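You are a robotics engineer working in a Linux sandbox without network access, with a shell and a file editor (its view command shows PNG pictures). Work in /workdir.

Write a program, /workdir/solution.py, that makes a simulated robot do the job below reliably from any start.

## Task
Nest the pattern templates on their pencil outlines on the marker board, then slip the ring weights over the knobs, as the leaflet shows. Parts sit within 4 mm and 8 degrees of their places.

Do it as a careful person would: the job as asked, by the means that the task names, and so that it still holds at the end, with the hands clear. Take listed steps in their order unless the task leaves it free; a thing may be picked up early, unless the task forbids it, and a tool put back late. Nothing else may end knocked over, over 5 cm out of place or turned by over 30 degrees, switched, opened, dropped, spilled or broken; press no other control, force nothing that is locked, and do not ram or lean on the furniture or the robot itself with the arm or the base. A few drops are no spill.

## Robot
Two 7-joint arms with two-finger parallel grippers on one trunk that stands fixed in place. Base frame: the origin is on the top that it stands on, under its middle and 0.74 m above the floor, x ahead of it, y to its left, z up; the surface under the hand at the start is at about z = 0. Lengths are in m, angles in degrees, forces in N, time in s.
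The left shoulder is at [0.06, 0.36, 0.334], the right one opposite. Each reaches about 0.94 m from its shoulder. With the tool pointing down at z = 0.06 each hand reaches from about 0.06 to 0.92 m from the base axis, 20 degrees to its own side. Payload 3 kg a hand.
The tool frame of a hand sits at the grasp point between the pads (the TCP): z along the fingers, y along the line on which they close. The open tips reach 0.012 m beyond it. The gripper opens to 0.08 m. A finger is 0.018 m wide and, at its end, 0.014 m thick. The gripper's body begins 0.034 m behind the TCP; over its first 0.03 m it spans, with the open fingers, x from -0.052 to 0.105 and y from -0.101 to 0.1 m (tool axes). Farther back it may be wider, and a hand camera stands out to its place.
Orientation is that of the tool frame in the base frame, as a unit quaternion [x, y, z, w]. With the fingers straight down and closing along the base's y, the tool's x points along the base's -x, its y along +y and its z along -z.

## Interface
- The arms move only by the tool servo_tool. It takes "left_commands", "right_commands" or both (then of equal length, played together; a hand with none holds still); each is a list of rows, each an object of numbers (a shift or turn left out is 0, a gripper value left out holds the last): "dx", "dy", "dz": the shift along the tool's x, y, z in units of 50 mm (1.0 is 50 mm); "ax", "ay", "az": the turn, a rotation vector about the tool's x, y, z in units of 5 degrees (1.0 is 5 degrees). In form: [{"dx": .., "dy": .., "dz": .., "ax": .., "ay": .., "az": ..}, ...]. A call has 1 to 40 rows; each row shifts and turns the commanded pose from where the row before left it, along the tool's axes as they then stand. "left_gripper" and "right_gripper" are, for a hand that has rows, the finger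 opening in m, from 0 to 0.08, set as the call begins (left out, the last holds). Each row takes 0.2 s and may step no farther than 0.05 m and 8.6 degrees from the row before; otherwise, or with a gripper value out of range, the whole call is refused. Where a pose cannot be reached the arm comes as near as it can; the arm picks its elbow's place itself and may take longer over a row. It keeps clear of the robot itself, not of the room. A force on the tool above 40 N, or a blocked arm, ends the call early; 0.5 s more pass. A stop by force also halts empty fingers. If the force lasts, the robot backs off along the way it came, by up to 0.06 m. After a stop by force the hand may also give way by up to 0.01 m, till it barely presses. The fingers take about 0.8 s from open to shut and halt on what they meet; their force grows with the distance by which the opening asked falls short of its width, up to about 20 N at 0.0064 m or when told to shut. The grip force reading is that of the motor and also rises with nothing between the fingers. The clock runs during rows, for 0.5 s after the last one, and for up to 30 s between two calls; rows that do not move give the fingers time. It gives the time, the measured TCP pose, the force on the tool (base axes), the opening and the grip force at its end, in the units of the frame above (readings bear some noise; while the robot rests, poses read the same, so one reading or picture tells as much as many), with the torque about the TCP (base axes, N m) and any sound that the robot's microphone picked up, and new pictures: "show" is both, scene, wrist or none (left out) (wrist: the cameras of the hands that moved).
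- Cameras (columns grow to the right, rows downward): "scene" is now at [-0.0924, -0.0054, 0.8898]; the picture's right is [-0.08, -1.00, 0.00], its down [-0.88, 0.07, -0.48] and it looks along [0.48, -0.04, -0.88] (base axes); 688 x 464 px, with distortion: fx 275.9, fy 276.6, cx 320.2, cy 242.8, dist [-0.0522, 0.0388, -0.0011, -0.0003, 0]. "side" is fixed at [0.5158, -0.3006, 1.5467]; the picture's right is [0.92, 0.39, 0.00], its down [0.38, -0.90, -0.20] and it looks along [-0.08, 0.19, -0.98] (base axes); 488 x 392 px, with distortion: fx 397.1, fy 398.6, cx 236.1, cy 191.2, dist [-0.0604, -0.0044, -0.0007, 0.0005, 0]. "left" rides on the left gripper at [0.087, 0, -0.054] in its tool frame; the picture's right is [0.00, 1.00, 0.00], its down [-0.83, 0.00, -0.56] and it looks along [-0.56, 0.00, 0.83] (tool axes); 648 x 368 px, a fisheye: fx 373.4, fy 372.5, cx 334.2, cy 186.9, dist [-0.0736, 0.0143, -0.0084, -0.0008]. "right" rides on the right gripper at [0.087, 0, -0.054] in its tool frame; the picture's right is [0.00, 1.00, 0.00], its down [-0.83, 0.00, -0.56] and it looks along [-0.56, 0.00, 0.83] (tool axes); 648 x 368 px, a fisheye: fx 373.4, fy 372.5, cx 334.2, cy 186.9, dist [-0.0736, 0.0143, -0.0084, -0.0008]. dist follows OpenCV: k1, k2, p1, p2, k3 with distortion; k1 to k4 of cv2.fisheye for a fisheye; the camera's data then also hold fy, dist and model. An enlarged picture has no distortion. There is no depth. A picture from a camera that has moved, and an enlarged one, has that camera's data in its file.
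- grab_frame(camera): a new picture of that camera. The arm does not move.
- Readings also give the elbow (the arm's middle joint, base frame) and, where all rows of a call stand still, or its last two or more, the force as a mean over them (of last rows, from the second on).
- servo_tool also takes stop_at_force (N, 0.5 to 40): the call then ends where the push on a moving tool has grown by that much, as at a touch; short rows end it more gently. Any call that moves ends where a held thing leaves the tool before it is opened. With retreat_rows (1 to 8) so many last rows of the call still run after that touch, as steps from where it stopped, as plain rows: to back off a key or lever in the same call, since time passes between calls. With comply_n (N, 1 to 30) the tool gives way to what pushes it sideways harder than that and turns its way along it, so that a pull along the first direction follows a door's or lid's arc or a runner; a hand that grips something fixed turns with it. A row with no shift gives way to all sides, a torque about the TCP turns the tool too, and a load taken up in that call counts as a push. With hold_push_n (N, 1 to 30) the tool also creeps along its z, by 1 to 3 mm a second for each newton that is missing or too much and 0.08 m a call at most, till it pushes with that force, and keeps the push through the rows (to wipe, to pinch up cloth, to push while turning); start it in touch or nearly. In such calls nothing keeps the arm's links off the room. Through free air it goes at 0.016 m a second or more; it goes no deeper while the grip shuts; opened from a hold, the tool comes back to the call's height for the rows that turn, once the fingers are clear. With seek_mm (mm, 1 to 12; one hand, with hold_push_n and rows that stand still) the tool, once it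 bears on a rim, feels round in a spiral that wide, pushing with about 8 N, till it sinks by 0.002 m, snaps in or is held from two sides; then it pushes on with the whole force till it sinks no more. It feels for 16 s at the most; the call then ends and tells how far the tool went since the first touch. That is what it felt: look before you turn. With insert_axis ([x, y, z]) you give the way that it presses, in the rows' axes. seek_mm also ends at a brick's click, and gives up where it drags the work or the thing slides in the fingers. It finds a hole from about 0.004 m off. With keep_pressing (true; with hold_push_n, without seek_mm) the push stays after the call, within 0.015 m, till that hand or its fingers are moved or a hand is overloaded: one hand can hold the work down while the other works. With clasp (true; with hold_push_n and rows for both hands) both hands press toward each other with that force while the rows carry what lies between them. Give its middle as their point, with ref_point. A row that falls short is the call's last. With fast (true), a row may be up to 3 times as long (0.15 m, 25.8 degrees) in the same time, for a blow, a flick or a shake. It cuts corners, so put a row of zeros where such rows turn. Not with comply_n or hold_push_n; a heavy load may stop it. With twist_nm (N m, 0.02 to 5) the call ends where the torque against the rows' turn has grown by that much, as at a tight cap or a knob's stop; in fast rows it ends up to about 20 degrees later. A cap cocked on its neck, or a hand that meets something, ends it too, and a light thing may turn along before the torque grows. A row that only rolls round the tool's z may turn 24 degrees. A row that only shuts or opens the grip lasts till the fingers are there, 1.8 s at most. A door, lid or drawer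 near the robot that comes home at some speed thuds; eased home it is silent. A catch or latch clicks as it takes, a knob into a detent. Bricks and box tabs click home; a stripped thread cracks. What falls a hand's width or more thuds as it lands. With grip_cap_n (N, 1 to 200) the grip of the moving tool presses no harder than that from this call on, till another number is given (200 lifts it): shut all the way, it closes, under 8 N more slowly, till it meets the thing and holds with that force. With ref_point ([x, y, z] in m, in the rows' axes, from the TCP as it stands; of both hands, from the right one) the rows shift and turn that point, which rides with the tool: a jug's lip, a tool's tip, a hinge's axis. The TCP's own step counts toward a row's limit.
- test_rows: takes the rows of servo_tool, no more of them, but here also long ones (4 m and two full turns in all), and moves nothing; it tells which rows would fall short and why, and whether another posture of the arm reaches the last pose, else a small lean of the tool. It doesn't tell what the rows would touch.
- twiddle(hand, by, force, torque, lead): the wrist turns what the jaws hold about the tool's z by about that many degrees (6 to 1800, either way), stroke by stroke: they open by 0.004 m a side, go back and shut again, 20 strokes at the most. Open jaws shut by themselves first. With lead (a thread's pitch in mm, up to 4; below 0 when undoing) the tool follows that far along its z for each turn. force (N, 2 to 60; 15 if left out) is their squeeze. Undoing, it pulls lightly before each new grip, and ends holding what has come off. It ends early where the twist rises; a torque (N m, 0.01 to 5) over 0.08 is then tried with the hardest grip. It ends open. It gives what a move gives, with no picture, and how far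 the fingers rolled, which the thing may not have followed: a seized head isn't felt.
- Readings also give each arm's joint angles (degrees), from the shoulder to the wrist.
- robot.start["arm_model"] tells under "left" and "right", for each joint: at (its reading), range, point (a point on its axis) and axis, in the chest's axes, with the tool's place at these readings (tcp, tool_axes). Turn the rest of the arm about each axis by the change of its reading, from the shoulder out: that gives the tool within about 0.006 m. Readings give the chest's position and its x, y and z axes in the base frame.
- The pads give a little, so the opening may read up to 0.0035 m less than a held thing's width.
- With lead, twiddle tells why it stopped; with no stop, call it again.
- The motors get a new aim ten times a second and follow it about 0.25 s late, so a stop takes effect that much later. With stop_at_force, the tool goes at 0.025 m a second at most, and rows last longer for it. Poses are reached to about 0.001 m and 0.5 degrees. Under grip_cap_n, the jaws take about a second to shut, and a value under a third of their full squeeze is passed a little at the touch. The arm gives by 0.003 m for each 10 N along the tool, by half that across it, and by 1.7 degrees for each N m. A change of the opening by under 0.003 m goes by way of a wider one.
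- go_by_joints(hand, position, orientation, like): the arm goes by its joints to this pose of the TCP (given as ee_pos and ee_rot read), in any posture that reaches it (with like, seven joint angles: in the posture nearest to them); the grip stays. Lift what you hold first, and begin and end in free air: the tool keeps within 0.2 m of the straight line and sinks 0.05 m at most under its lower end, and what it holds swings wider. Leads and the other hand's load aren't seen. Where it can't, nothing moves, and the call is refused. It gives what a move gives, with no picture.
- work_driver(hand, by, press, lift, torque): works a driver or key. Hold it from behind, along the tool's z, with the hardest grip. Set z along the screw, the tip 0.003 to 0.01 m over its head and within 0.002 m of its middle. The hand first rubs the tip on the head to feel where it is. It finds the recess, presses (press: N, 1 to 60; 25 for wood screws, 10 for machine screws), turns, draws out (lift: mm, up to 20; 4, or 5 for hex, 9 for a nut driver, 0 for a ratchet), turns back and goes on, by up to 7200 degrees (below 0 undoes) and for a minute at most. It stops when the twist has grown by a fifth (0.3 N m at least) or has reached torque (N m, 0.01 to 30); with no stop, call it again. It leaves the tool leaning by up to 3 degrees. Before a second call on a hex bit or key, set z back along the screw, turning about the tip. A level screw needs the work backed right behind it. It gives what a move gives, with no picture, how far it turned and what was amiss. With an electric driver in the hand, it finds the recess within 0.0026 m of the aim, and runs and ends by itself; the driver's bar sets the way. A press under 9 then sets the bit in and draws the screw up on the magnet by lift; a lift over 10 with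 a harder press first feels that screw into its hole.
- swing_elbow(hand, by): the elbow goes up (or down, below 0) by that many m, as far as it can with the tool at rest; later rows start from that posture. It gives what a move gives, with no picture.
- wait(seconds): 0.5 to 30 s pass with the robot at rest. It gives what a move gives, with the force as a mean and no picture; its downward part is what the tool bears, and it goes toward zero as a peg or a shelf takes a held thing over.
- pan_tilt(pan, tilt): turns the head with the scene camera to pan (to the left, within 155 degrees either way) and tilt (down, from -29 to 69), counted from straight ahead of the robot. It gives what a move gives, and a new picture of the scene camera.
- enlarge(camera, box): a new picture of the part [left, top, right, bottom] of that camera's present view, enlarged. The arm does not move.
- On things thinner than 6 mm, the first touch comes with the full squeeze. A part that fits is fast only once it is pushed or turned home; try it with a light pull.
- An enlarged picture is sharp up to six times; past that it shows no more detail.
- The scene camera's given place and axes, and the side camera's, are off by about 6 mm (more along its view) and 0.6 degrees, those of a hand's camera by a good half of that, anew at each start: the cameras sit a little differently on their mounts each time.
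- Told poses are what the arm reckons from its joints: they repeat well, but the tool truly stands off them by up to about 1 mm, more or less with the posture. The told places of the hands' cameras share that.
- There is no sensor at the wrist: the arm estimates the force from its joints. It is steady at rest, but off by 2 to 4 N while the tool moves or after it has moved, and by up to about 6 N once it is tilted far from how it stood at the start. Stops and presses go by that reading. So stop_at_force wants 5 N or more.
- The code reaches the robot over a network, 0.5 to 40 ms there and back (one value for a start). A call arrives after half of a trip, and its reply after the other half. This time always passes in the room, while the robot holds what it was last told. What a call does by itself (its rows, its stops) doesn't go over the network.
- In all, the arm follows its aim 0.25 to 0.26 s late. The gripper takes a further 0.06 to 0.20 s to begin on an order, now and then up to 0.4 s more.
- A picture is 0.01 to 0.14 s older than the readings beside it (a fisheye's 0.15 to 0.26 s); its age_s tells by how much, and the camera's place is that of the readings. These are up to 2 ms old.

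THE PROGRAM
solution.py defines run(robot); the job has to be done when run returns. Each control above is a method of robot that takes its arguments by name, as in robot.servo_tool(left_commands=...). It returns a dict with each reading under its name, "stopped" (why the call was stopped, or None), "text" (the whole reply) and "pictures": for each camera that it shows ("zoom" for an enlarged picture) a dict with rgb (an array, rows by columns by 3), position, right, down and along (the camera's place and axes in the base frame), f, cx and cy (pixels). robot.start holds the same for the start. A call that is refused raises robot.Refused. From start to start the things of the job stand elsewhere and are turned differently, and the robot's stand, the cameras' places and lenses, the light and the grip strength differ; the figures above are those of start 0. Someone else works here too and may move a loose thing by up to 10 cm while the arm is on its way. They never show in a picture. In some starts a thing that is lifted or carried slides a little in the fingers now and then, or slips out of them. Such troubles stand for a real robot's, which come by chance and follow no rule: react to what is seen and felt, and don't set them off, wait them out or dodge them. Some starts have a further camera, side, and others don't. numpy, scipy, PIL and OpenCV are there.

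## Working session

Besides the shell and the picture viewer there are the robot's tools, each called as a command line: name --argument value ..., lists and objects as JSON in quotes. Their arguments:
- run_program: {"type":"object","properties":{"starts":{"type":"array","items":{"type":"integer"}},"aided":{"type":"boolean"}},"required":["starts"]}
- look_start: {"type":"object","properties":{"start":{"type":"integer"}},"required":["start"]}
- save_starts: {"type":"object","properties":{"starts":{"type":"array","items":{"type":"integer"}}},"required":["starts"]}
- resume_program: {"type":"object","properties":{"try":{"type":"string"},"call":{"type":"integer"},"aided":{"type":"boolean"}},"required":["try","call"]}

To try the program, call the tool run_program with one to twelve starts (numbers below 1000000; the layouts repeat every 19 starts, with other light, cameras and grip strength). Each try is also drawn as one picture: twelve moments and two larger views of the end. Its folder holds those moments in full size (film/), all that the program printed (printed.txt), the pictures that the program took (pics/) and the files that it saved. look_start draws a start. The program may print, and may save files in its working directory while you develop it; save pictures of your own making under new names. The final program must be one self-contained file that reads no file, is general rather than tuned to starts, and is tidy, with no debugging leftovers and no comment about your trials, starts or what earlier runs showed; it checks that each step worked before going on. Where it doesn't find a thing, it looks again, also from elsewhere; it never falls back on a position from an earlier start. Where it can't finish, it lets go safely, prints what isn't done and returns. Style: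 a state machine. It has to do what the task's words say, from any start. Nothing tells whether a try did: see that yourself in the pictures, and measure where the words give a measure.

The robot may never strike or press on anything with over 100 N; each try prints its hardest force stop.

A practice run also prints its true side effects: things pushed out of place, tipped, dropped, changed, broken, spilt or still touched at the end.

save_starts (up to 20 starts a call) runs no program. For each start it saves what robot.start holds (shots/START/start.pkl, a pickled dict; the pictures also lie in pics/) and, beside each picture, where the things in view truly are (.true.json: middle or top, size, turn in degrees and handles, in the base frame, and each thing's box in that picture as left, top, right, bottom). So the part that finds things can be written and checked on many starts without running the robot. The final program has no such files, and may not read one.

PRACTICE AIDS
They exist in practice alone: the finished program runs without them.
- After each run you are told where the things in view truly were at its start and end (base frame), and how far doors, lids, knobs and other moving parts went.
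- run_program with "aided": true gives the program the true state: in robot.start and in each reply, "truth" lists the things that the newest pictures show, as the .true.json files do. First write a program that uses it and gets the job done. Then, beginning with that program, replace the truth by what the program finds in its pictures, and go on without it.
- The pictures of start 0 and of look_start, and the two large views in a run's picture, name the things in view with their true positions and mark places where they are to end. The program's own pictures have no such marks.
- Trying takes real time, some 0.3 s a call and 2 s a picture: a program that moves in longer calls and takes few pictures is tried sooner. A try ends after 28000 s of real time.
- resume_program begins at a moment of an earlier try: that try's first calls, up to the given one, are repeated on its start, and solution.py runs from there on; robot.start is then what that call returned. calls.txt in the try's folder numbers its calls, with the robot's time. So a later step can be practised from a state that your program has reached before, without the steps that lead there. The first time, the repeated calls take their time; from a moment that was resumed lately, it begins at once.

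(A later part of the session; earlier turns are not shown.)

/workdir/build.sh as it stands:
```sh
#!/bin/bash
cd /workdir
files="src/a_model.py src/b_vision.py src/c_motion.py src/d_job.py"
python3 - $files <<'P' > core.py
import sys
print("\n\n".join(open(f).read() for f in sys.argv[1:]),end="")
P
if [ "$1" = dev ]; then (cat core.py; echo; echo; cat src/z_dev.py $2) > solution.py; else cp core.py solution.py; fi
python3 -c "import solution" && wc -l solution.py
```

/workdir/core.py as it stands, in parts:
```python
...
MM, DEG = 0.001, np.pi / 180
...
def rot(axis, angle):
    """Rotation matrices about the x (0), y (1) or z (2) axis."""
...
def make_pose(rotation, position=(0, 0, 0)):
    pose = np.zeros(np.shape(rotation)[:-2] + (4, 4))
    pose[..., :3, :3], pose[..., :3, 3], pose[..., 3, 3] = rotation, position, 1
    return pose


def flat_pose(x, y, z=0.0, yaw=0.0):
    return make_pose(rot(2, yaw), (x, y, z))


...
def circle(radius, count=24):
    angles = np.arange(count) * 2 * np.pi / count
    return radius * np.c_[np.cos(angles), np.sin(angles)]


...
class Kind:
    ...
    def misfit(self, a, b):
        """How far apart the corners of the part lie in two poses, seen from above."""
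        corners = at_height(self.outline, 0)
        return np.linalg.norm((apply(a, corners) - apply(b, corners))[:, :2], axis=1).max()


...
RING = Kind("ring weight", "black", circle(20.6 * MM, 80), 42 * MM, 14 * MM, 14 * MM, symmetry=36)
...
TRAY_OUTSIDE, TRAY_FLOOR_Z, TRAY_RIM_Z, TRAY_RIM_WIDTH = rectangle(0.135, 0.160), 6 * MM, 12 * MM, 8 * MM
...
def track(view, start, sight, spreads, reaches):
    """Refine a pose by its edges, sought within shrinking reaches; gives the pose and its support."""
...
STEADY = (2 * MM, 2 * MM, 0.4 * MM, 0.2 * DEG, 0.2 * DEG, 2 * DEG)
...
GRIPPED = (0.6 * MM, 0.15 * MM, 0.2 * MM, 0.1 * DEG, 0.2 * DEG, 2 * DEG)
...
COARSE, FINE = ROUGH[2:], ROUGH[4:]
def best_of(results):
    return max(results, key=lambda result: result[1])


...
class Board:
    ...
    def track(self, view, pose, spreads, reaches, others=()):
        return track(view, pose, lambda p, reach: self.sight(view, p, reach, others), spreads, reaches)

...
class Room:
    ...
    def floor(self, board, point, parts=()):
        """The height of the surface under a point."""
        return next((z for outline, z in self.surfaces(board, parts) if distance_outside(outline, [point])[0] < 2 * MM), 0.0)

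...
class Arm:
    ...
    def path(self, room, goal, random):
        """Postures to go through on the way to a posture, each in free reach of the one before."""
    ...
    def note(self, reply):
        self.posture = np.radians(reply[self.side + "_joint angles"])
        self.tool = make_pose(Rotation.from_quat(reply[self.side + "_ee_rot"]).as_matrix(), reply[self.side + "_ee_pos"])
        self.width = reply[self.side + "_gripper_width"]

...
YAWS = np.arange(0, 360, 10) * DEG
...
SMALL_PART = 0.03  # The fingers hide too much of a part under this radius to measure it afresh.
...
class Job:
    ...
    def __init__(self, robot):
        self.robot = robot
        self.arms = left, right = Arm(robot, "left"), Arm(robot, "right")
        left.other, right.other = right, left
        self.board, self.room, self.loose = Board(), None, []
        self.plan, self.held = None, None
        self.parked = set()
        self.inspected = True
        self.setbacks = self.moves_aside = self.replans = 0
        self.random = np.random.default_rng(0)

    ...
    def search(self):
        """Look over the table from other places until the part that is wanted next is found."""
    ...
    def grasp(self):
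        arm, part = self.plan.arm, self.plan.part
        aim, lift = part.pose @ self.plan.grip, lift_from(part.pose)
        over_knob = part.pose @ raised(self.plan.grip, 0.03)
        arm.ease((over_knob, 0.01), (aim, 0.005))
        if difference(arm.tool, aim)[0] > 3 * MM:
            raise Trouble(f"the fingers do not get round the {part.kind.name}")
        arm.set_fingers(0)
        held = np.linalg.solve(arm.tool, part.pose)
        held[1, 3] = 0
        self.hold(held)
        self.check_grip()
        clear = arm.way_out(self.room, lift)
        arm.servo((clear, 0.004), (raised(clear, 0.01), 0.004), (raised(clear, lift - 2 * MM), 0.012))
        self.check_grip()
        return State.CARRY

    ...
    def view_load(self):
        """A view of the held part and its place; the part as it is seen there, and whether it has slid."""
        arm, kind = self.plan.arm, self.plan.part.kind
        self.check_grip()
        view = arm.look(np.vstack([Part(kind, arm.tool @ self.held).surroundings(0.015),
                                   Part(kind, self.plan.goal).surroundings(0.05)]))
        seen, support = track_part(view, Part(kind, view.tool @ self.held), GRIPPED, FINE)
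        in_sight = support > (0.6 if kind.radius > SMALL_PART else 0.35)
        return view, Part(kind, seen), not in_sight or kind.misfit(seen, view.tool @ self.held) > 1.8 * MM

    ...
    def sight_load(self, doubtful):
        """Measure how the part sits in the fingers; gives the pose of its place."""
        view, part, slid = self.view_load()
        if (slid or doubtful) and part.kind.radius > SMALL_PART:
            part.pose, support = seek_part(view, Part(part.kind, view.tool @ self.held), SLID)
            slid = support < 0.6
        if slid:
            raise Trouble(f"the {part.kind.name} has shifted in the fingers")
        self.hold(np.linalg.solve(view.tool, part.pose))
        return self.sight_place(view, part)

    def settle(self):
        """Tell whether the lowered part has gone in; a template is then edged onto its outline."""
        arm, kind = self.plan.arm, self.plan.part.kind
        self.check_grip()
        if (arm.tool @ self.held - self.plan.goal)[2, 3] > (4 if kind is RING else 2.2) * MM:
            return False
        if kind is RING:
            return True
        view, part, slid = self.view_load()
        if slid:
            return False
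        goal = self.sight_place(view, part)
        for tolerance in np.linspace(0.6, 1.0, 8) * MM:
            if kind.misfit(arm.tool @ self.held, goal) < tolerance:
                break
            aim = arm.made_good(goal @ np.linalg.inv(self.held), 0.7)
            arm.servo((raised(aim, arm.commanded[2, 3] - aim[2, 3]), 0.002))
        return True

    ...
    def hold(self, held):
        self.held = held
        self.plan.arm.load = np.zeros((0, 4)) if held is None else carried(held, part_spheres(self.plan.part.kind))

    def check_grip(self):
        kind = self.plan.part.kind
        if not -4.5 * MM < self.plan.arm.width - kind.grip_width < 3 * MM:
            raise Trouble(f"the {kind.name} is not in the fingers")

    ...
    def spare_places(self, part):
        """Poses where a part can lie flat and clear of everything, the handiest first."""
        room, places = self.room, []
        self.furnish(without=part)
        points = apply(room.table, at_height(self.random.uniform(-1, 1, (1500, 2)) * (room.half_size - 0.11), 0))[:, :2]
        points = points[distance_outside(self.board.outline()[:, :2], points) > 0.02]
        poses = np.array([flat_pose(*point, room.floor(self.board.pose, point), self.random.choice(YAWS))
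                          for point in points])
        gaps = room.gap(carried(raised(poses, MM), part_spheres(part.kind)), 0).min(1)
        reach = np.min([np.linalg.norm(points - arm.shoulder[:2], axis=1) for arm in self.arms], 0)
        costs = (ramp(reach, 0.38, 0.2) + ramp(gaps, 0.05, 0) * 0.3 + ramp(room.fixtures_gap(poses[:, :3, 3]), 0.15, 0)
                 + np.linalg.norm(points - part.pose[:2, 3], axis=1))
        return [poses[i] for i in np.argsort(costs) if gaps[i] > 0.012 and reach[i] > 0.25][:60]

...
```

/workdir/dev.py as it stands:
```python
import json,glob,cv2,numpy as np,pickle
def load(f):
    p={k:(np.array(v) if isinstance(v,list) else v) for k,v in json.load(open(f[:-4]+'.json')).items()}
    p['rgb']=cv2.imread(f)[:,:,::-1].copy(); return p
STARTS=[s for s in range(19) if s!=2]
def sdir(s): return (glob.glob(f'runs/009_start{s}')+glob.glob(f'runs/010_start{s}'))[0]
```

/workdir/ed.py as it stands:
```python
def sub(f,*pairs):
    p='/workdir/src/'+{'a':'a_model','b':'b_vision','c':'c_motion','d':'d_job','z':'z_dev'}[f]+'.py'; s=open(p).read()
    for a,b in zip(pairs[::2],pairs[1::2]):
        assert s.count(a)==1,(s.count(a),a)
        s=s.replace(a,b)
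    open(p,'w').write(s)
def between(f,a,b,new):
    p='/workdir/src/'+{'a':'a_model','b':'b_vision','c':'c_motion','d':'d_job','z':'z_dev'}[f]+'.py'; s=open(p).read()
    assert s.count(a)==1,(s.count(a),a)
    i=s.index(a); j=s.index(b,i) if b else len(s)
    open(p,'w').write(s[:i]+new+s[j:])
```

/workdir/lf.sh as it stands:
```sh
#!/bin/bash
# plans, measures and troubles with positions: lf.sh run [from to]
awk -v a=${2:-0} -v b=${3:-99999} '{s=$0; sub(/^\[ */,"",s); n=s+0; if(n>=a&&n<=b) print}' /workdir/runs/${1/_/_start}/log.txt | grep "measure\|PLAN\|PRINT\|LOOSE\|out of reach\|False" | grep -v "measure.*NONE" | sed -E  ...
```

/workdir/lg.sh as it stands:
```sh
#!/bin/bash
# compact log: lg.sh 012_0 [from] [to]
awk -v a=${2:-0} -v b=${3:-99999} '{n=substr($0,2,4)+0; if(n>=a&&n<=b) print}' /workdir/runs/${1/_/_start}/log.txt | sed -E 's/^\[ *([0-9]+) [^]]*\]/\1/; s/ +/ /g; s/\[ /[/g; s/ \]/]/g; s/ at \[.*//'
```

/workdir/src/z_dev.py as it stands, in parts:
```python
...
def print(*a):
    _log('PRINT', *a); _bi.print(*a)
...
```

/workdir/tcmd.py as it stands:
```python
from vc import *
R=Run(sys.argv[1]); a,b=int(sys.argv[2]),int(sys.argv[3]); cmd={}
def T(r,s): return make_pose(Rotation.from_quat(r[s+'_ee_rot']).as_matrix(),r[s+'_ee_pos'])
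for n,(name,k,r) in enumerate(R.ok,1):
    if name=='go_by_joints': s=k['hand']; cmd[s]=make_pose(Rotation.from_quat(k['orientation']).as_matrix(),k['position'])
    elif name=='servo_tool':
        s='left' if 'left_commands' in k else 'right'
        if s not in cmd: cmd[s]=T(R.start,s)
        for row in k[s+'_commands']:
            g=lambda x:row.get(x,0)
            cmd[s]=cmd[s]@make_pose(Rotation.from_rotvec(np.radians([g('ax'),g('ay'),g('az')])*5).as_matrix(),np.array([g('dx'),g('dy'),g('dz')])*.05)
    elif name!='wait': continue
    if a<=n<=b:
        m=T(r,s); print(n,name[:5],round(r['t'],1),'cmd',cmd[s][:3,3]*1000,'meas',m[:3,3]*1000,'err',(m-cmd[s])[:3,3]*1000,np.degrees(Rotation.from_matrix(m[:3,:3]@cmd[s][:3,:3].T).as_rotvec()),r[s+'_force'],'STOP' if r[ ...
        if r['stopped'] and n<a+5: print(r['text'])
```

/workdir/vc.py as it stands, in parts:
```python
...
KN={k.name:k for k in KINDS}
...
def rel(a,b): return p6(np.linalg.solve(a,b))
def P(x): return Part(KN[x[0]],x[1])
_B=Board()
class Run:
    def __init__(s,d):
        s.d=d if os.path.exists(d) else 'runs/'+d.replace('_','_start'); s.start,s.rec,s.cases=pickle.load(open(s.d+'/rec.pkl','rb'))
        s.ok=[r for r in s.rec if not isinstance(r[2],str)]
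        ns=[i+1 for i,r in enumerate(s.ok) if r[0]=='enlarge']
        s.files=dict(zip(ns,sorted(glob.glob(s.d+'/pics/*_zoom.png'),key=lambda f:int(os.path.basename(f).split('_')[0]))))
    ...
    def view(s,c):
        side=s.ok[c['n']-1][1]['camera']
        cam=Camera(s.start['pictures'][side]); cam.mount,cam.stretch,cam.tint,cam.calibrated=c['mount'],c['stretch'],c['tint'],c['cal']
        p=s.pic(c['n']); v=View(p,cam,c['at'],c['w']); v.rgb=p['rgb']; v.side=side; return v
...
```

View /tmp/a.png

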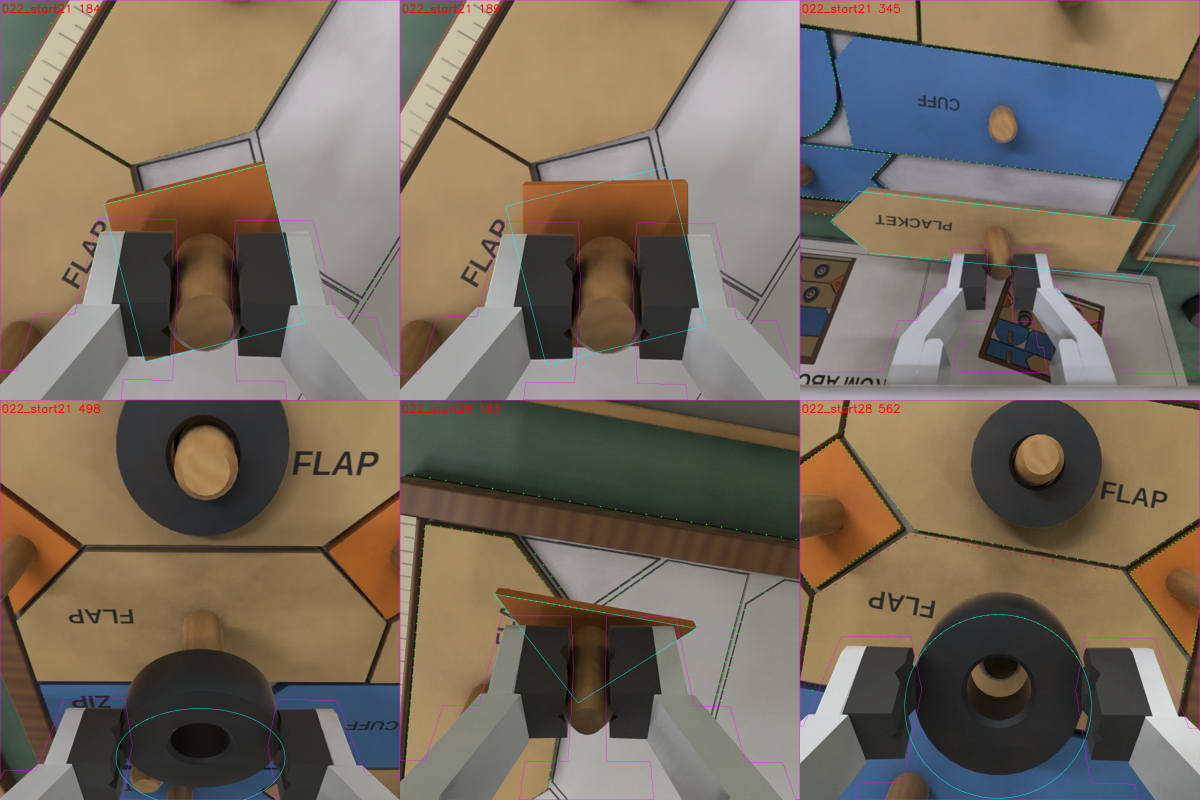

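```bash
cd /workdir && cat > tslide.py <<'E'
from vc import *
rows=[]
for d in sorted(sum((glob.glob(f'runs/{x}_*') for x in sys.argv[1:]),[])):
    if not os.path.exists(d+'/rec.pkl'): continue
    R=Run(d)
    for c in R.cases:
        if c['what']=='part' and c['args'][1]==GRIPPED:
            side=R.ok[c['n']-1][1]['camera']
            g=max(i for i in range(c['n']) if R.ok[i][1].get(side+'_gripper')==0)
            w0=R.ok[g][2][side+'_gripper_width']; k=KN[c['args'][0][0]]
            rows.append((d[5:].replace('start',''),c['n'],k.name[:5],round((c['w']-w0)*1000,1),round(float(c['args'][-1]),2),round(float(k.misfit(c['args'][0][1],c['args'][-2]))*1000,1)))
print(len(rows)); import collections
print(sorted(collections.Counter(r[3] for r in rows if r[4]>=.8).items()))
for r in sorted(rows,key=lambda r:r[4]):
    if r[4]<.8 or abs(r[3])>.25: print(*r,end=' | ')
E
python3 tslide.py 020 021 022; echo; grep -h "board v" runs/02[012]_*/log.txt | awk '{print}' | python3 -c "
import sys,re
import numpy as np
a=[]
for l in sys.stdin:
    m=re.search(r'sup ([\d.]+) d \[\s*(\S+)\s+(\S+)',l); a.append([float(x) for x in m.groups()])
print(len(a))"
```

```text
822
[(-0.7, 1), (-0.5, 3), (-0.4, 4), (-0.3, 6), (-0.2, 7), (-0.1, 6), (0.0, 705), (0.1, 10), (0.2, 9)]
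020_6 289 zip g -0.2 0.0 0.0 | 021_14 164 vent  0.0 0.0 0.0 | 022_21 498 ring  0.0 0.0 0.0 | 022_27 249 zip g -0.5 0.0 0.0 | 022_21 341 plack -0.9 0.06 0.7 | 022_5 248 pocke -0.4 0.08 2.8 | 021_5 344 cuff -0.4 0.1 3.1 | 022_21 189 diamo -0.3 0.11 0.3 | 020_14 308 pocke 0.0 0.16 3.7 | 021_5 1350 ring  0.0 0.17 0.1 | 020_10 258 cuff -0.2 0.3 2.3 | 022_30 97 pocke -0.4 0.36 1.2 | 020_14 228 vent  0.0 0.38 0.1 | 022_28 552 ring  -0.6 0.41 0.1 | 021_24 96 pocke 0.0 0.45 0.6 | 022_21 232 pocke -0.2 0.45 5.0 | 020_5 96 pocke -0.4 0.47 4.6 | 022_28 562 ring  -0.6 0.47 0.0 | 020_14 233 vent  0.0 0.5 0.1 | 022_28 557 ring  -0.6 0.52 0.1 | 022_26 431 ring  0.0 0.53 0.2 | 020_5 163 vent  0.0 0.56 0.1 | 020_5 168 vent  0.0 0.56 0.2 | 021_14 419 ring  -0.1 0.57 0.5 | 022_21 345 plack -0.9 0.61 0.4 | 021_24 163 vent  0.0 0.62 0.4 | 021_24 464 ring  0.0 0.62 0.1 | 020_10 420 ring  0.0 0.64 0.2 | 020_13 168 vent  0.0 0.65 0.3 | 021_31 417 ring  0.0 0.65 0.3 | 022_19 398 ring  0.0 0.65 0.4 | 022_5 209 vent  0.0 0.65 0.1 | 021_18 165 vent  0.0 0.66 0.5 | 021_14 403 ring  0.0 0.67 0.1 | 021_24 537 ring  -0.9 0.67 0.3 | 021_24 159 vent  0.0 0.68 0.2 | 020_11 470 ring  -0.2 0.7 0.6 | 021_14 148 vent  0.0 0.7 0.3 | 021_24 444 ring  0.0 0.7 0.1 | 022_30 418 ring  0.0 0.7 0.2 | 020_10 282 sleev 0.0 0.71 1.0 | 020_13 172 vent  0.0 0.71 0.1 | 020_15 415 ring  0.0 0.71 0.3 | 020_9 424 ring  0.0 0.71 0.1 | 022_5 252 pocke -0.4 0.71 0.3 | 020_3 309 sleev 0.0 0.72 0.4 | 022_32 164 vent  0.0 0.72 0.2 | 020_10 278 sleev 0.0 0.73 0.1 | 020_15 180 vent  0.0 0.73 0.2 | 020_16 298 cuff 0.0 0.73 0.7 | 021_6 300 sleev 0.0 0.73 0.4 | 022_5 205 vent  0.0 0.73 0.2 | 020_14 213 vent  0.0 0.74 0.3 | 020_15 176 vent  0.0 0.74 0.3 | 020_3 331 plack 0.0 0.75 0.7 | 022_5 466 ring  0.0 0.75 0.2 | 020_11 367 sleev 0.0 0.76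 0.4 | 020_14 512 cuff 0.0 0.76 0.5 | 021_18 169 vent  0.0 0.76 0.6 | 022_20 191 vent  0.0 0.76 2.3 | 020_1 282 sleev 0.0 0.77 0.6 | 020_9 383 ring  0.0 0.77 0.1 | 022_21 140 vent  0.0 0.77 0.2 | 020_14 209 vent  0.0 0.78 0.5 | 021_14 121 pocke 0.0 0.78 0.5 | 021_21 174 vent  0.0 0.78 0.0 | 021_5 213 vent  0.0 0.78 0.2 | 021_5 217 vent  0.0 0.78 0.2 | 022_32 168 vent  0.0 0.78 0.0 | 021_31 304 sleev 0.0 0.79 0.6 | 022_28 310 pocke 0.0 0.79 0.1 | 021_18 402 ring  -0.7 0.91 0.4 | 022_30 101 pocke -0.4 0.93 0.2 | 021_31 381 ring  -0.3 0.94 0.2 | 020_10 399 ring  -0.5 0.95 0.1 | 020_5 100 pocke -0.4 0.95 0.3 | 020_16 364 ring  -0.3 0.96 0.1 | 020_9 140 pocke -0.3 0.96 0.1 | 022_22 380 ring  -0.5 0.97 0.0 | 020_15 397 ring  -0.3 0.98 0.5 | 021_24 182 diamo -0.3 1.0 0.4 | 021_24 186 diamo -0.3 1.0 0.1 | 021_5 348 cuff -0.4 1.0 0.3 | 022_27 253 zip g -0.5 1.0 0.3 | 022_5 122 pocke -0.4 1.0 0.2 | 
1838
```

```bash
cd /workdir && for f in runs/02[012]_*/log.txt; do grep -A1 "load v" $f | grep SEEK | sed "s|^.*SEEK|$(dirname $f | cut -c6-) |" | tr -s ' '; done; ./lg.sh 022_21 | awk '$1>=339 && $1<=356' | cut -c1-150; ./lg.sh 022_20 | awk '$1>=189 && $1<=215' | grep -v "SEAT\| go " | cut -c1-150
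```

```text
020_start10 v258 sup 0.97 d [-0.84 -0.51 -5.2 ] [-2.73 4.24 -0.98]
020_start14 v308 sup 0.89 d [-2.25 -2.94 -0.07] [-10.05 6.06 0.2 ]
020_start14 v519 sup 0.90 d [ 0.04 0.77 -0.19] [ 0.72 -0.66 0.63]
020_start5 v96 sup 0.91 d [-0.27 -0.36 -2.4 ] [-0.9 0.49 -3.62]
020_start6 v289 sup 0.96 d [8.85 5.01 1.59] [ 14.94 -24.32 -2.88]
021_start24 v96 sup 0.93 d [-0.41 -0.78 -3.2 ] [-2.04 1.16 -0.09]
021_start5 v344 sup 0.97 d [ -0.15 0.42 -10.57] [ 0.17 0.32 -0.69]
022_start21 v232 sup 0.99 d [ 0.15 -1.22 -2.72] [-1.47 -0.15 -3.56]
022_start21 v341 sup 0.61 d [ 1.52 -5.59 -8.02] [-6.51 -0.77 12.7 ]
022_start22 v339 sup 0.97 d [-0.36 -0.98 1.38] [-1.64 0.06 0.21]
022_start27 v228 sup 0.91 d [ 0.03 -0.17 -0.43] [-0.19 0.06 1.67]
022_start27 v249 sup 0.99 d [ -0.09 -0.34 -11.34] [ 0.05 -0.09 -0.16]
022_start30 v97 sup 0.97 d [ 0.24 -0.16 -5.07] [-0.16 -0.27 3.71]
022_start5 v248 sup 0.97 d [ 1. -2.88 -12.47] [-5.2 -2.85 1.62]
339 go right [396.93 110.99 73.3] [57. 32. -4. 112. 12. 46. 24.] dq 1.2
339 arrival [0.12 -1.65 -0.07] [-0.01 -0.12 0.25]
339 SET_DOWN
341 load v341 sup 0.06 d [0.01 -0.04 -0.01] [-0. 0. -0.43]
341 SEEK v341 sup 0.61 d [1.52 -5.59 -8.02] [-6.51 -0.77 12.7]
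341 board v341 sup 0.90 d [0.28 0.67 -0.2] [-0.08 -0.11 0.02]
341 LOAD vs goal [2.78 -5.82 36.6] [-6.37 -0.79 12.53] misfit 25.28 w 12.1 F 0.1
341 CARRY
343 go right [399.46 110.83 81.81] [47. 29. 7. 117. 0. 37. 45.] dq 0.2
343 SET_DOWN
345 load v345 sup 0.61 d [0.04 -0.4 -0.03] [0.01 -0. 0.02]
345 board v345 sup 0.94 d [0.07 0.02 -0.36] [-0.1 -0.12 -0.01]
345 LOAD vs goal [-0.17 -0.54 44.4] [-0.01 0.07 0.04] misfit 0.60 w 12.1 F 0.1
346 servo_tool stopped in row 8 (right hand): the force on the tool changed by as much as was asked; the commanded pose now lies on the row's line, as
346 PRINT SET_DOWN: the right arm did not finish its move (stopped in row 8 (right hand): the force on the tool changed by as much as was asked; the c
346 RECOVER
349 CARRY
351 go right [429.23 -186.46 101.59] [33. 6. -8. 151. 0. 28. -8.] dq 2.2
352 go right [539.98 -287.53 81.84] [12. 18. -3. 136. -0. 31. -8.] dq 0.1
352 SET_ASIDE
353 servo_tool stopped in row 13 (right hand): the force on the tool changed by as much as was asked; the commanded pose now lies on the row's line, a
353 RELEASE
355 CHOOSE
355 INSPECT
356 go right [482.2 -217.83 140.94] [21. 17. -2. 125. -0. 69. -1.] dq 0.4
189 SET_DOWN
191 load v191 sup 0.76 d [-0.19 -0.42 -0.02] [-0.01 0.01 -4.02]
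191 PRINT SET_DOWN: the vent gusset has shifted in the fingers
191 RECOVER
193 CARRY
195 SET_ASIDE
196 servo_tool stopped in row 15 (right hand): the force on the tool changed by as much as was asked; the commanded pose now lies on the row's line, a
196 RELEASE
198 arrival [0.09 -1.07 0.34] [-0. 0. 0.]
198 CHOOSE
198 INSPECT
203 board v203 sup 0.88 d [-1.13 0.97 -0.67] [-0.09 0.01 0.22]
203 CHOOSE
203 PLAN vent gusset right cost 1.27 lean 22 from [546.19 -479.74 0.] to [302.43 -216.98] slot [-26. 28. 10. 120. 1. 54. 14.]
203 APPROACH
208 SEEK v208 sup -0.01 d [-14.96 19.78 0.] [0.01 -0.01 -9.82]
208 SEEK v208 sup -0.01 d [-10.56 17.36 5.64] [8.95 -7.25 4.44]
208 measure v208 vent gusset [0.0, 0.0] face -1.00 NONE
208 PRINT APPROACH: the vent gusset is not where it was
208 RECOVER
210 SURVEY
```

```bash
cd /workdir && ./lf.sh 022_20 208 250 | cut -c1-170; cat > tboard.py <<'E'
from vc import *
import time
for d in sorted(sum((glob.glob(f'runs/{x}_*') for x in sys.argv[1:]),[])):
    R=Run(d); best={}; first={}
    for c in R.cases:
        if c['what']=='board' and c['state']=='SET_DOWN':
            first.setdefault(c['n'],c)
            if c['n'] not in best or c['args'][-1]>best[c['n']]['args'][-1]: best[c['n']]=c
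    for n,c in best.items():
        a=c['args']
        if a[-1]<.86:
            v=R.view(c)
            for sl,x in zip(_B.slots,a[4]): sl.seat=x
            o=[P(x) for x in a[3]]; t=time.time()
            p,s=best_of(_B.track(v,flat_pose(*sh)@a[-2],STEADY,FINE,o) for sh in circle(1.5*MM,4))
            print(d[5:],n,o[0].kind.name[:5],round(a[-1],2),'->',round(s,2),rel(a[-2],p),round(time.time()-t,1))
E
python3 tboard.py 021 022
```

```text
208 PRINT APPROACH: the vent gusset is not where it was
230 measure v230 vent gusset [0.95, 0.0] face 1.0 c 0.9 at [613.2 -482.9 0.] [-0. 0. -154.9]
230 LOOSE 13 ['cuff', 'diam', 'plac', 'pock', 'pock', 'ring', 'ring', 'ring', 'ring', 'ring', 'slee', 'vent', 'zip ']
234 PLAN vent gusset right cost 2.9 lean 32 from [613.2 -482.9 0.] to [302.4 -216.7] slot [-15. 34. -6. 111. 39. 57. 38.]
240 measure v240 vent gusset [0.91, 0.1] face 1.0 c 0.9 at [613. -482.5 0.] [-0. -0. -155.0]Traceback (most recent call last):
  File "/workdir/tboard.py", line 13, in <module>
    for sl,x in zip(_B.slots,a[4]): sl.seat=x
                    ^^
NameError: name '_B' is not defined
```

```bash
cd /workdir && sed -i 's/^import time/import time; from vc import _B/' tboard.py && python3 tboard.py 021 022
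```

```text
021_start14 99 pocke 0.84 -> 0.84 [ 0.01  0.05 -0.04  0.09 -0.05 -0.  ] 0.2
021_start14 208 diamo 0.84 -> 0.84 [-0.03  0.   -0.05 -0.01  0.01  0.  ] 0.7
021_start14 280 zip g 0.85 -> 0.85 [-0.01  0.06 -0.06 -0.08 -0.02 -0.03] 0.9
021_start21 218 diamo 0.8 -> 0.81 [ 0.03  0.01 -0.06  0.02 -0.01  0.  ] 0.6
021_start21 222 diamo 0.85 -> 0.85 [-0.01  0.01 -0.03  0.02 -0.01  0.01] 0.5
021_start23 198 vent  0.82 -> 0.82 [ 0.09 -0.02 -0.08  0.02  0.07  0.01] 0.6
021_start23 202 vent  0.82 -> 0.83 [ 0.2   0.14  0.    0.01  0.02 -0.09] 0.5
021_start24 139 vent  0.83 -> 0.83 [-0.02  0.04 -0.01 -0.   -0.02  0.02] 0.5
021_start24 182 diamo 0.85 -> 0.86 [ 0.   -0.    0.   -0.02  0.02 -0.  ] 0.7
021_start31 266 cuff 0.86 -> 0.86 [ 0.    0.01 -0.09 -0.03  0.05  0.02] 0.8
021_start31 304 sleev 0.79 -> 0.79 [-0.01  0.02  0.03 -0.03  0.02 -0.01] 1.0
021_start31 308 sleev 0.83 -> 0.85 [ 0.03  0.01  0.05 -0.04  0.03  0.  ] 1.1
021_start5 194 vent  0.85 -> 0.85 [-0.   -0.    0.09  0.01  0.02  0.01] 0.5
021_start5 198 vent  0.86 -> 0.86 [-0.07  0.08  0.05 -0.01  0.01  0.05] 0.5
021_start5 235 diamo 0.83 -> 0.83 [-0.08 -0.   -0.02  0.03  0.02  0.04] 0.5
021_start5 259 pocke 0.85 -> 0.85 [ 0.01  0.01 -0.06  0.02  0.09  0.01] 0.5
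021_start6 143 vent  0.78 -> 0.78 [ 0.01 -0.01  0.    0.02 -0.   -0.01] 0.3
021_start6 167 vent  0.8 -> 0.8 [ 0.15  0.27 -0.08  0.02  0.03 -0.1 ] 0.4
021_start6 188 diamo 0.85 -> 0.85 [-0.02  0.02 -0.01  0.06  0.02 -0.01] 0.5
021_start6 279 cuff 0.86 -> 0.86 [-0.02  0.04 -0.08  0.05  0.    0.02] 0.7
022_start19 95 pocke 0.7 -> 0.7 [ 0.02  0.02 -0.05  0.01  0.03  0.01] 0.2
022_start19 99 pocke 0.74 -> 0.74 [-0.02  0.01 -0.02  0.02 -0.01 -0.02] 0.3
022_start19 146 vent  0.79 -> 0.79 [-0.11  0.03 -0.04  0.01 -0.05  0.02] 0.6
022_start19 150 vent  0.81 -> 0.81 [-0.2   0.1  -0.01  0.01 -0.03  0.07] 0.6
022_start19 325 plack 0.81 -> 0.81 [-0.02 -0.    0.01 -0.02  0.01 -0.  ] 1.3
022_start19 329 plack 0.8 -> 0.86 [ 0.04 -0.    0.07 -0.12  0.02  0.  ] 1.5
022_start20 247 vent  0.82 -> 0.82 [-0.03 -0.02 -0.01  0.02  0.02  0.02] 0.7
022_start20 270 diamo 0.85 -> 0.85 [-0.    0.   -0.   -0.01  0.   -0.  ] 0.8
022_start21 163 vent  0.79 -> 0.79 [ 0.   -0.14 -0.03  0.03  0.06  0.07] 0.7
022_start21 167 vent  0.78 -> 0.78 [-0.1   0.06  0.05 -0.08  0.03 -0.02] 0.6
022_start21 184 diamo 0.8 -> 0.81 [-0.    0.01  0.    0.    0.    0.01] 0.8
022_start21 213 diamo 0.84 -> 0.84 [ 0.02  0.01 -0.13 -0.07  0.02 -0.  ] 0.6
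022_start21 264 pocke 0.76 -> 0.76 [-0.01 -0.02 -0.01 -0.01 -0.02  0.01] 0.5
022_start22 210 diamo 0.72 -> 0.73 [ 0.06  0.01  0.    0.01 -0.   -0.02] 0.5
022_start22 214 diamo 0.84 -> 0.85 [ 0.04  0.01  0.03  0.   -0.   -0.01] 0.5
022_start22 274 zip g 0.82 -> 0.83 [-0.02  0.04  0.   -0.11 -0.01 -0.04] 0.6
022_start22 334 plack 0.85 -> 0.92 [ 0.04  0.01 -0.05 -0.02 -0.04  0.  ] 0.9
022_start22 436 ring  0.82 -> 0.82 [ 0.02 -0.   -0.07 -0.01 -0.06  0.02] 1.5
022_start25 177 vent  0.8 -> 0.8 [-0.09  0.12 -0.07 -0.02 -0.03  0.05] 0.5
022_start25 242 vent  0.81 -> 0.81 [-0.14 -0.13 -0.03  0.04  0.02  0.1 ] 0.6
022_start25 263 diamo 0.82 -> 0.82 [-0.07  0.02 -0.08  0.05  0.01  0.  ] 0.7
022_start26 188 diamo 0.82 -> 0.82 [-0.    0.01  0.04  0.04 -0.01  0.01] 0.7
022_start26 192 diamo 0.84 -> 0.86 [ 0.08 -0.02  0.08  0.05 -0.01 -0.04] 0.7
022_start28 280 diamo 0.83 -> 0.82 [ 0.01  0.01 -0.02  0.03 -0.01 -0.  ] 0.7
022_start28 331 pocke 0.86 -> 0.84 [ 0.01  0.04  0.   -0.09  0.1   0.04] 0.7
022_start28 409 cuff 0.86 -> 0.86 [ 0.    0.01 -0.01 -0.06  0.01  0.  ] 0.7
022_start28 448 plack 0.8 -> 0.8 [ 0.06  0.01  0.   -0.05  0.05  0.01] 0.7
022_start28 562 ring  0.81 -> 0.81 [-0.01 -0.01  0.02 -0.04  0.05 -0.01] 1.1
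022_start29 95 pocke 0.59 -> 0.59 [ 0.01  0.02 -0.    0.02  0.02  0.01] 0.1
022_start29 99 pocke 0.58 -> 0.58 [-0.02  0.02  0.    0.03 -0.01 -0.01] 0.1
022_start30 181 diamo 0.82 -> 0.82 [ 0.03  0.01 -0.02  0.    0.   -0.  ] 0.5
022_start30 280 cuff 0.76 -> 0.76 [-0.    0.   -0.03  0.02 -0.    0.  ] 0.7
022_start32 99 pocke 0.6 -> 0.6 [ 0.05  0.1  -0.15  0.01  0.03  0.02] 0.2
022_start32 103 pocke 0.69 -> 0.69 [ 0.01  0.07 -0.08 -0.02  0.03  0.04] 0.2
022_start32 142 vent  0.85 -> 0.86 [ 0.08 -0.06  0.13  0.01 -0.11  0.  ] 0.4
022_start32 184 diamo 0.76 -> 0.76 [-0.01  0.   -0.06  0.   -0.    0.  ] 0.7
022_start32 188 diamo 0.85 -> 0.85 [-0.    0.01 -0.02  0.    0.   -0.  ] 0.6
022_start32 247 zip g 0.85 -> 0.9 [-0.01  0.06  0.03 -0.14  0.01 -0.05] 0.6
022_start5 186 vent  0.78 -> 0.79 [ 0.04 -0.04 -0.05 -0.02 -0.03 -0.03] 0.4
022_start5 209 vent  0.85 -> 0.88 [-0.04 -0.21  0.03  0.   -0.02  0.04] 0.4
022_start5 228 diamo 0.82 -> 0.82 [-0.    0.    0.02 -0.02  0.01 -0.  ] 0.5
```

```bash
cd /workdir && python3 vc.py 022_21 184 213 022_29 95 022_22 210; ./lg.sh 022_21 | awk '$1>=160 && $1<=222' | grep "board v\|LOAD\|SETT\|PLAN\|SEAT" | cut -c1-130; python3 tcmd.py 022_21 183 187 | grep cmd | cut -c1-200; grep -h "SETTLE False" runs/02[12]_*/log.txt | wc -l;  grep -h "SETTLE" runs/02[12]_*/log.txt | wc -l
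```

```text
184 part 1.0 35 35 [251.89  59.93  53.2    0.01  -0.01   0.61]
184 board 0.8 82 101 [305.25  60.14   0.01   0.     0.   -89.36]
213 part 0.88 39 40 [252.46  59.17  52.08  -0.09   0.31   0.57]
213 board 0.84 108 129 [304.97  60.02  -0.23  -0.07   0.03 -89.42]
95 part 1.0 75 75 [259.61 -20.96  52.55   0.01  -0.08  89.76]
95 board 0.59 104 177 [341.69 -90.84  -0.29   0.14   0.1  -90.39]
210 part 1.0 37 37 [290.38 -90.99  52.81  -0.23  -0.03  89.41]
210 board 0.72 76 94 [342.28 -91.32  -0.03   0.02   0.   -90.54]
163 board v163 sup 0.79 d [-0.35 -1.42 -0.11] [0.06 0.1 -0.1]
163 board v163 sup 0.79 d [-0.05 -0.18 -0.02] [0.03 0.05 0.09]
163 LOAD vs goal [0.3 1.16 44.39] [-0.04 -0.08 0.15] misfit 1.22 w 9.1 F 0.4
167 board v167 sup 0.78 d [-0.93 0.1 0.11] [-0.12 0.01 0.2]
167 board v167 sup 0.78 d [-0.18 -0.05 0.05] [-0.07 0.02 0.04]
167 LOAD vs goal [0.88 -0.58 -0.31] [0.16 -0.02 0.59] misfit 1.24 w 9.1 F 1.5
169 SETTLE True 4 [0.05 0.33 -0.09] [0.22 0.11 -0.11] h 0.1
173 board v173 sup 0.88 d [0.17 -0.78 -0.07] [-0.07 0.06 0.23]
173 SEAT vent gusset [0.94] face 1.00 [0.03 0.25 0.] [0. -0. -0.55] misfit 0.42
173 PLAN diamond gusset left cost 2.20 lean 32 from [115.4 -97.97 0.] to [251.61 60.02] slot [52. 21. 23. 136. 36. 40. 41.]
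184 board v184 sup 0.80 d [0.47 1.63 0.01] [0. 0. 0.01]
184 LOAD vs goal [-1.35 0.39 44.39] [0.01 -0. -0.03] misfit 1.42 w 12.9 F 0.5
186 SETTLE False 0 [0.05 -0.21 4.29] [0.06 -0.03 -0.08] h 4.3
199 board v199 sup 0.93 d [0.13 -0.45 -0.41] [-0.07 0.12 -0.12]
199 SEAT pocket flap [1.0] face 1.00 [-0.02 -0.01 0.] [0. -0. 0.07] misfit 0.11
199 SEAT pocket flap [0.95] face 1.00 [0. -0.1 0.] [0. 0. -0.08] misfit 0.20
199 SEAT vent gusset [0.94] face 1.00 [0.32 0.33 0.] [0. -0. -0.22] misfit 0.52
199 SEAT vent gusset [0.92] face 1.00 [-0.03 0.41 0.] [0. -0. -0.41] misfit 0.54
199 PLAN diamond gusset left cost 0.54 lean 12 from [280.79 -119.99 12.] to [252.78 59.55] slot [54. 27. 10. 123. 0. 42. 23.]
203 PLAN diamond gusset left cost 0.43 lean 12 from [280.15 -119.89 12.] to [252.78 59.55] slot [60. 27. 5. 122. 0. 43. 11.]
213 board v213 sup 0.84 d [0.01 0.19 -0.23] [-0.07 0.03 0.06]
213 LOAD vs goal [-0.59 -0.29 43.44] [-0.11 0.23 -0.01] misfit 0.62 w 12.9 F -1.1
217 board v217 sup 0.95 d [0.36 0.39 0.01] [-0.02 -0. -0.]
217 LOAD vs goal [0.35 0.09 2.02] [0.11 -0.03 0.17] misfit 0.44 w 12.9 F 5.2
217 SETTLE True 2 [0.46 0.05 2.05] [0.23 -0.08 -0.15] h 2.1
221 board v221 sup 0.76 d [-0.13 -0.23 -0.03] [-0.06 0. -0.06]
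221 board v221 sup 0.76 d [-0. -0. -0.03] [-0.05 0. -0.]
221 SEAT diamond gusset [1.0] face 1.00 [0.91 -0.91 -0.] [0. 0. -0.1] misfit 1.32
221 PLAN pocket flap left cost 3.76 lean 40 from [224.2 470.64 6.] to [282.87 128.19] slot [6. 2. -33. 165. -11. 52. -6.]
183 wait 264.4 cmd [251.62  60.02  75.6 ] meas [251.8  60.1  76. ] err [0.18 0.08 0.4 ] [ 0.05 -0.01 -0.06] [0.3, -2.6, 0.5] 
185 servo 266.8 cmd [253.16  59.73  41.61] meas [253.1  59.9  41.4] err [-0.06  0.17 -0.21] [ 0.04 -0.01 -0.17] [-0.9, -1.8, 0.0] 
186 servo 268.4 cmd [253.21  59.56  32.22] meas [253.2  59.5  35.9] err [-0.01 -0.06  3.68] [ 0.1  -0.04 -0.25] [-1.5, -1.0, 1.4] STOP
187 servo 270.4 cmd [253.24  59.63  72.32] meas [253.3  59.2  76.1] err [ 0.06 -0.43  3.78] [ 0.07 -0.03 -0.34] [-0.7, -3.1, -0.6] 
7
320
```

View /tmp/a.png

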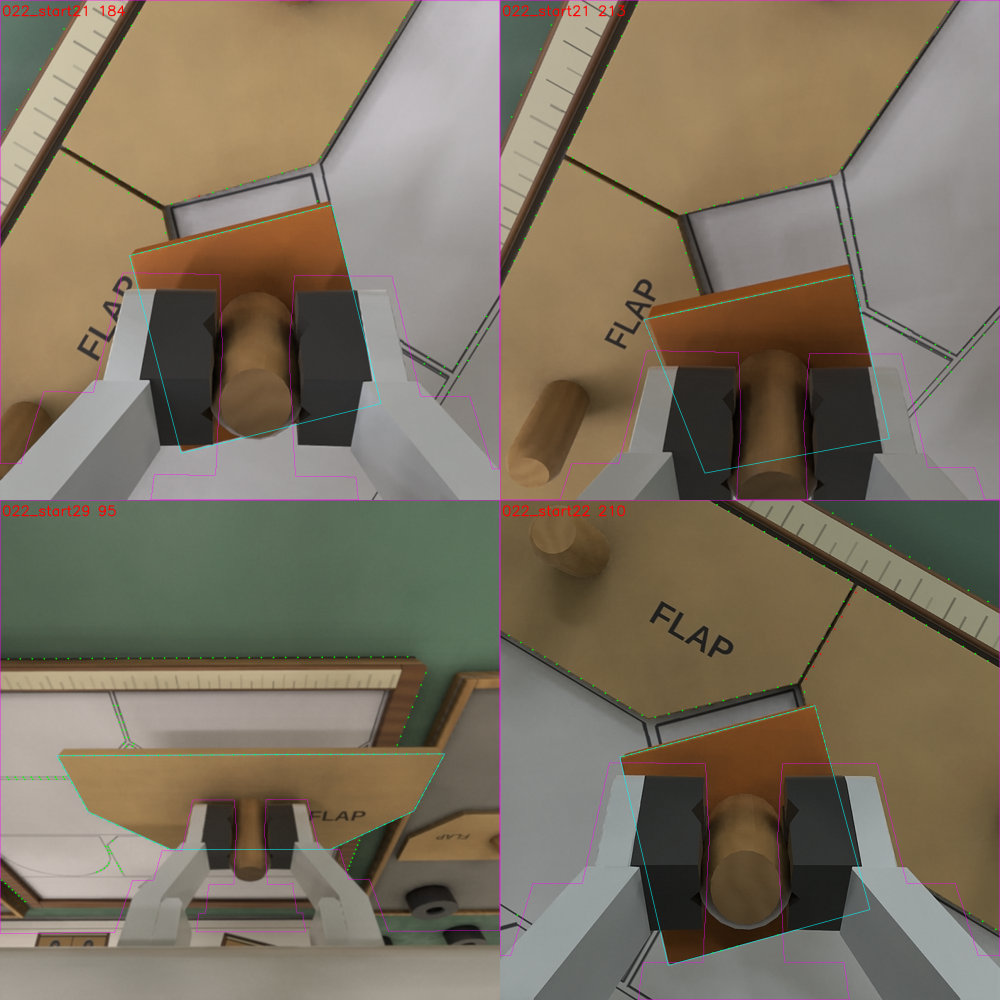

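```bash
cd /workdir && cat > /tmp/e.py <<'E'
import sys; sys.path.insert(0,'/workdir')
from ed import *
sub('d','''        poses = np.array([flat_pose(*point, room.floor(self.board.pose, point), self.random.choice(YAWS))
                          for point in points])
''','''        floors = [min(room.floor(self.board.pose, point), TRAY_FLOOR_Z) for point in points]
        poses = make_pose(rot(2, self.random.choice(YAWS, len(points))), np.c_[points, floors])
''',
'''        in_sight = support > (0.6 if kind.radius > SMALL_PART else 0.35)
''','''        in_sight = support > (0.7 if kind.radius > SMALL_PART or arm.width < self.gripped_width - 0.25 * MM else 0.35)
''',
'''            slid = support < 0.6
''','''            slid = support < 0.72
''',
'''        self.hold(held)
        self.check_grip()
''','''        self.hold(held)
        self.gripped_width = arm.width
        self.check_grip()
''',
'''        self.plan, self.held = None, None
''','''        self.plan, self.held, self.gripped_width = None, None, None
''',
'(4 if kind is RING else 2.2) * MM','(10 if kind is RING else 2.2) * MM')
E
python3 /tmp/e.py && ./build.sh dev; for r in runs/022_*; do ./lg.sh $(basename $r | sed 's/start//') | grep -A4 "EXAMINE" | grep "measure" | sed "s|^|$r |" | cut -c6-190; done
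```

```text
1943 solution.py
022_start21 461 measure v461 ring weight [1.0] face 1.00 c 1.00 d [0.15 1.38 0.82] [2.92 2.92 0.07]
022_start21 572 measure v572 ring weight [1.0] face 1.00 c 1.00 d [0.12 1.81 0.08] [3. 2.83 0.07]
022_start22 158 measure v158 ring weight [1.0] face 1.00 c 1.00 d [1.07 0.3 -0.] [0. 0. 0.]
022_start26 331 measure v331 ring weight [1.0] face 1.00 c 1.00 d [-1.07 1.31 0.] [-0.01 -0. 0.]
022_start27 330 measure v330 ring weight [1.0] face 1.00 c 1.00 d [2.21 -1.87 0.] [-0. 0. 0.]
022_start5 165 measure v165 ring weight [0.99] face 1.00 c 0.99 d [-2.82 -0.1 0.84] [0.07 5.24 0.]
```

View /workdir/runs/022_start28/film.png

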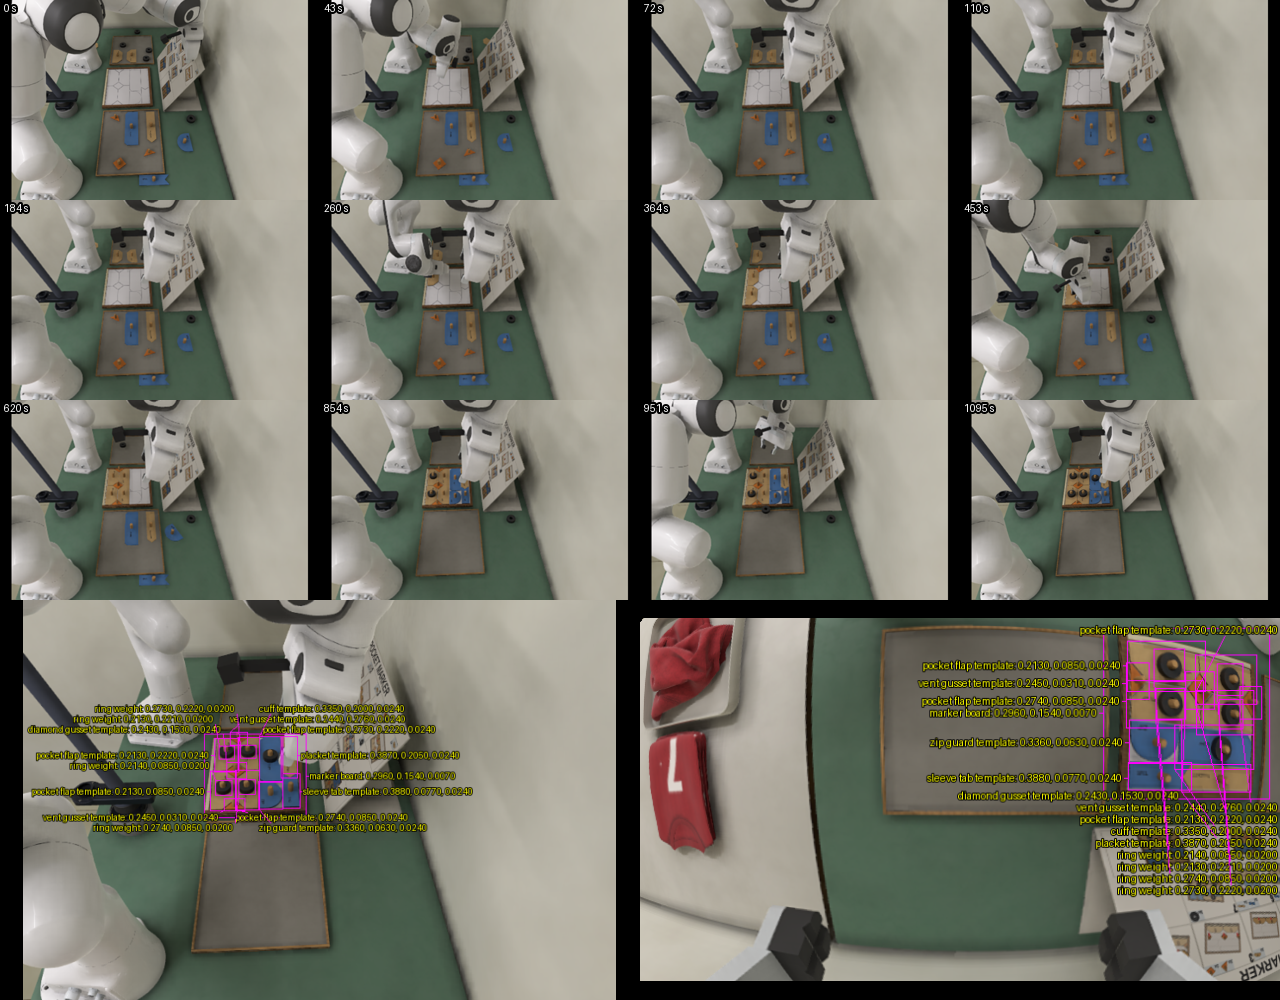

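```bash
cd /workdir && cp core.py keep/core_023.py
```

```text
(no output)
```

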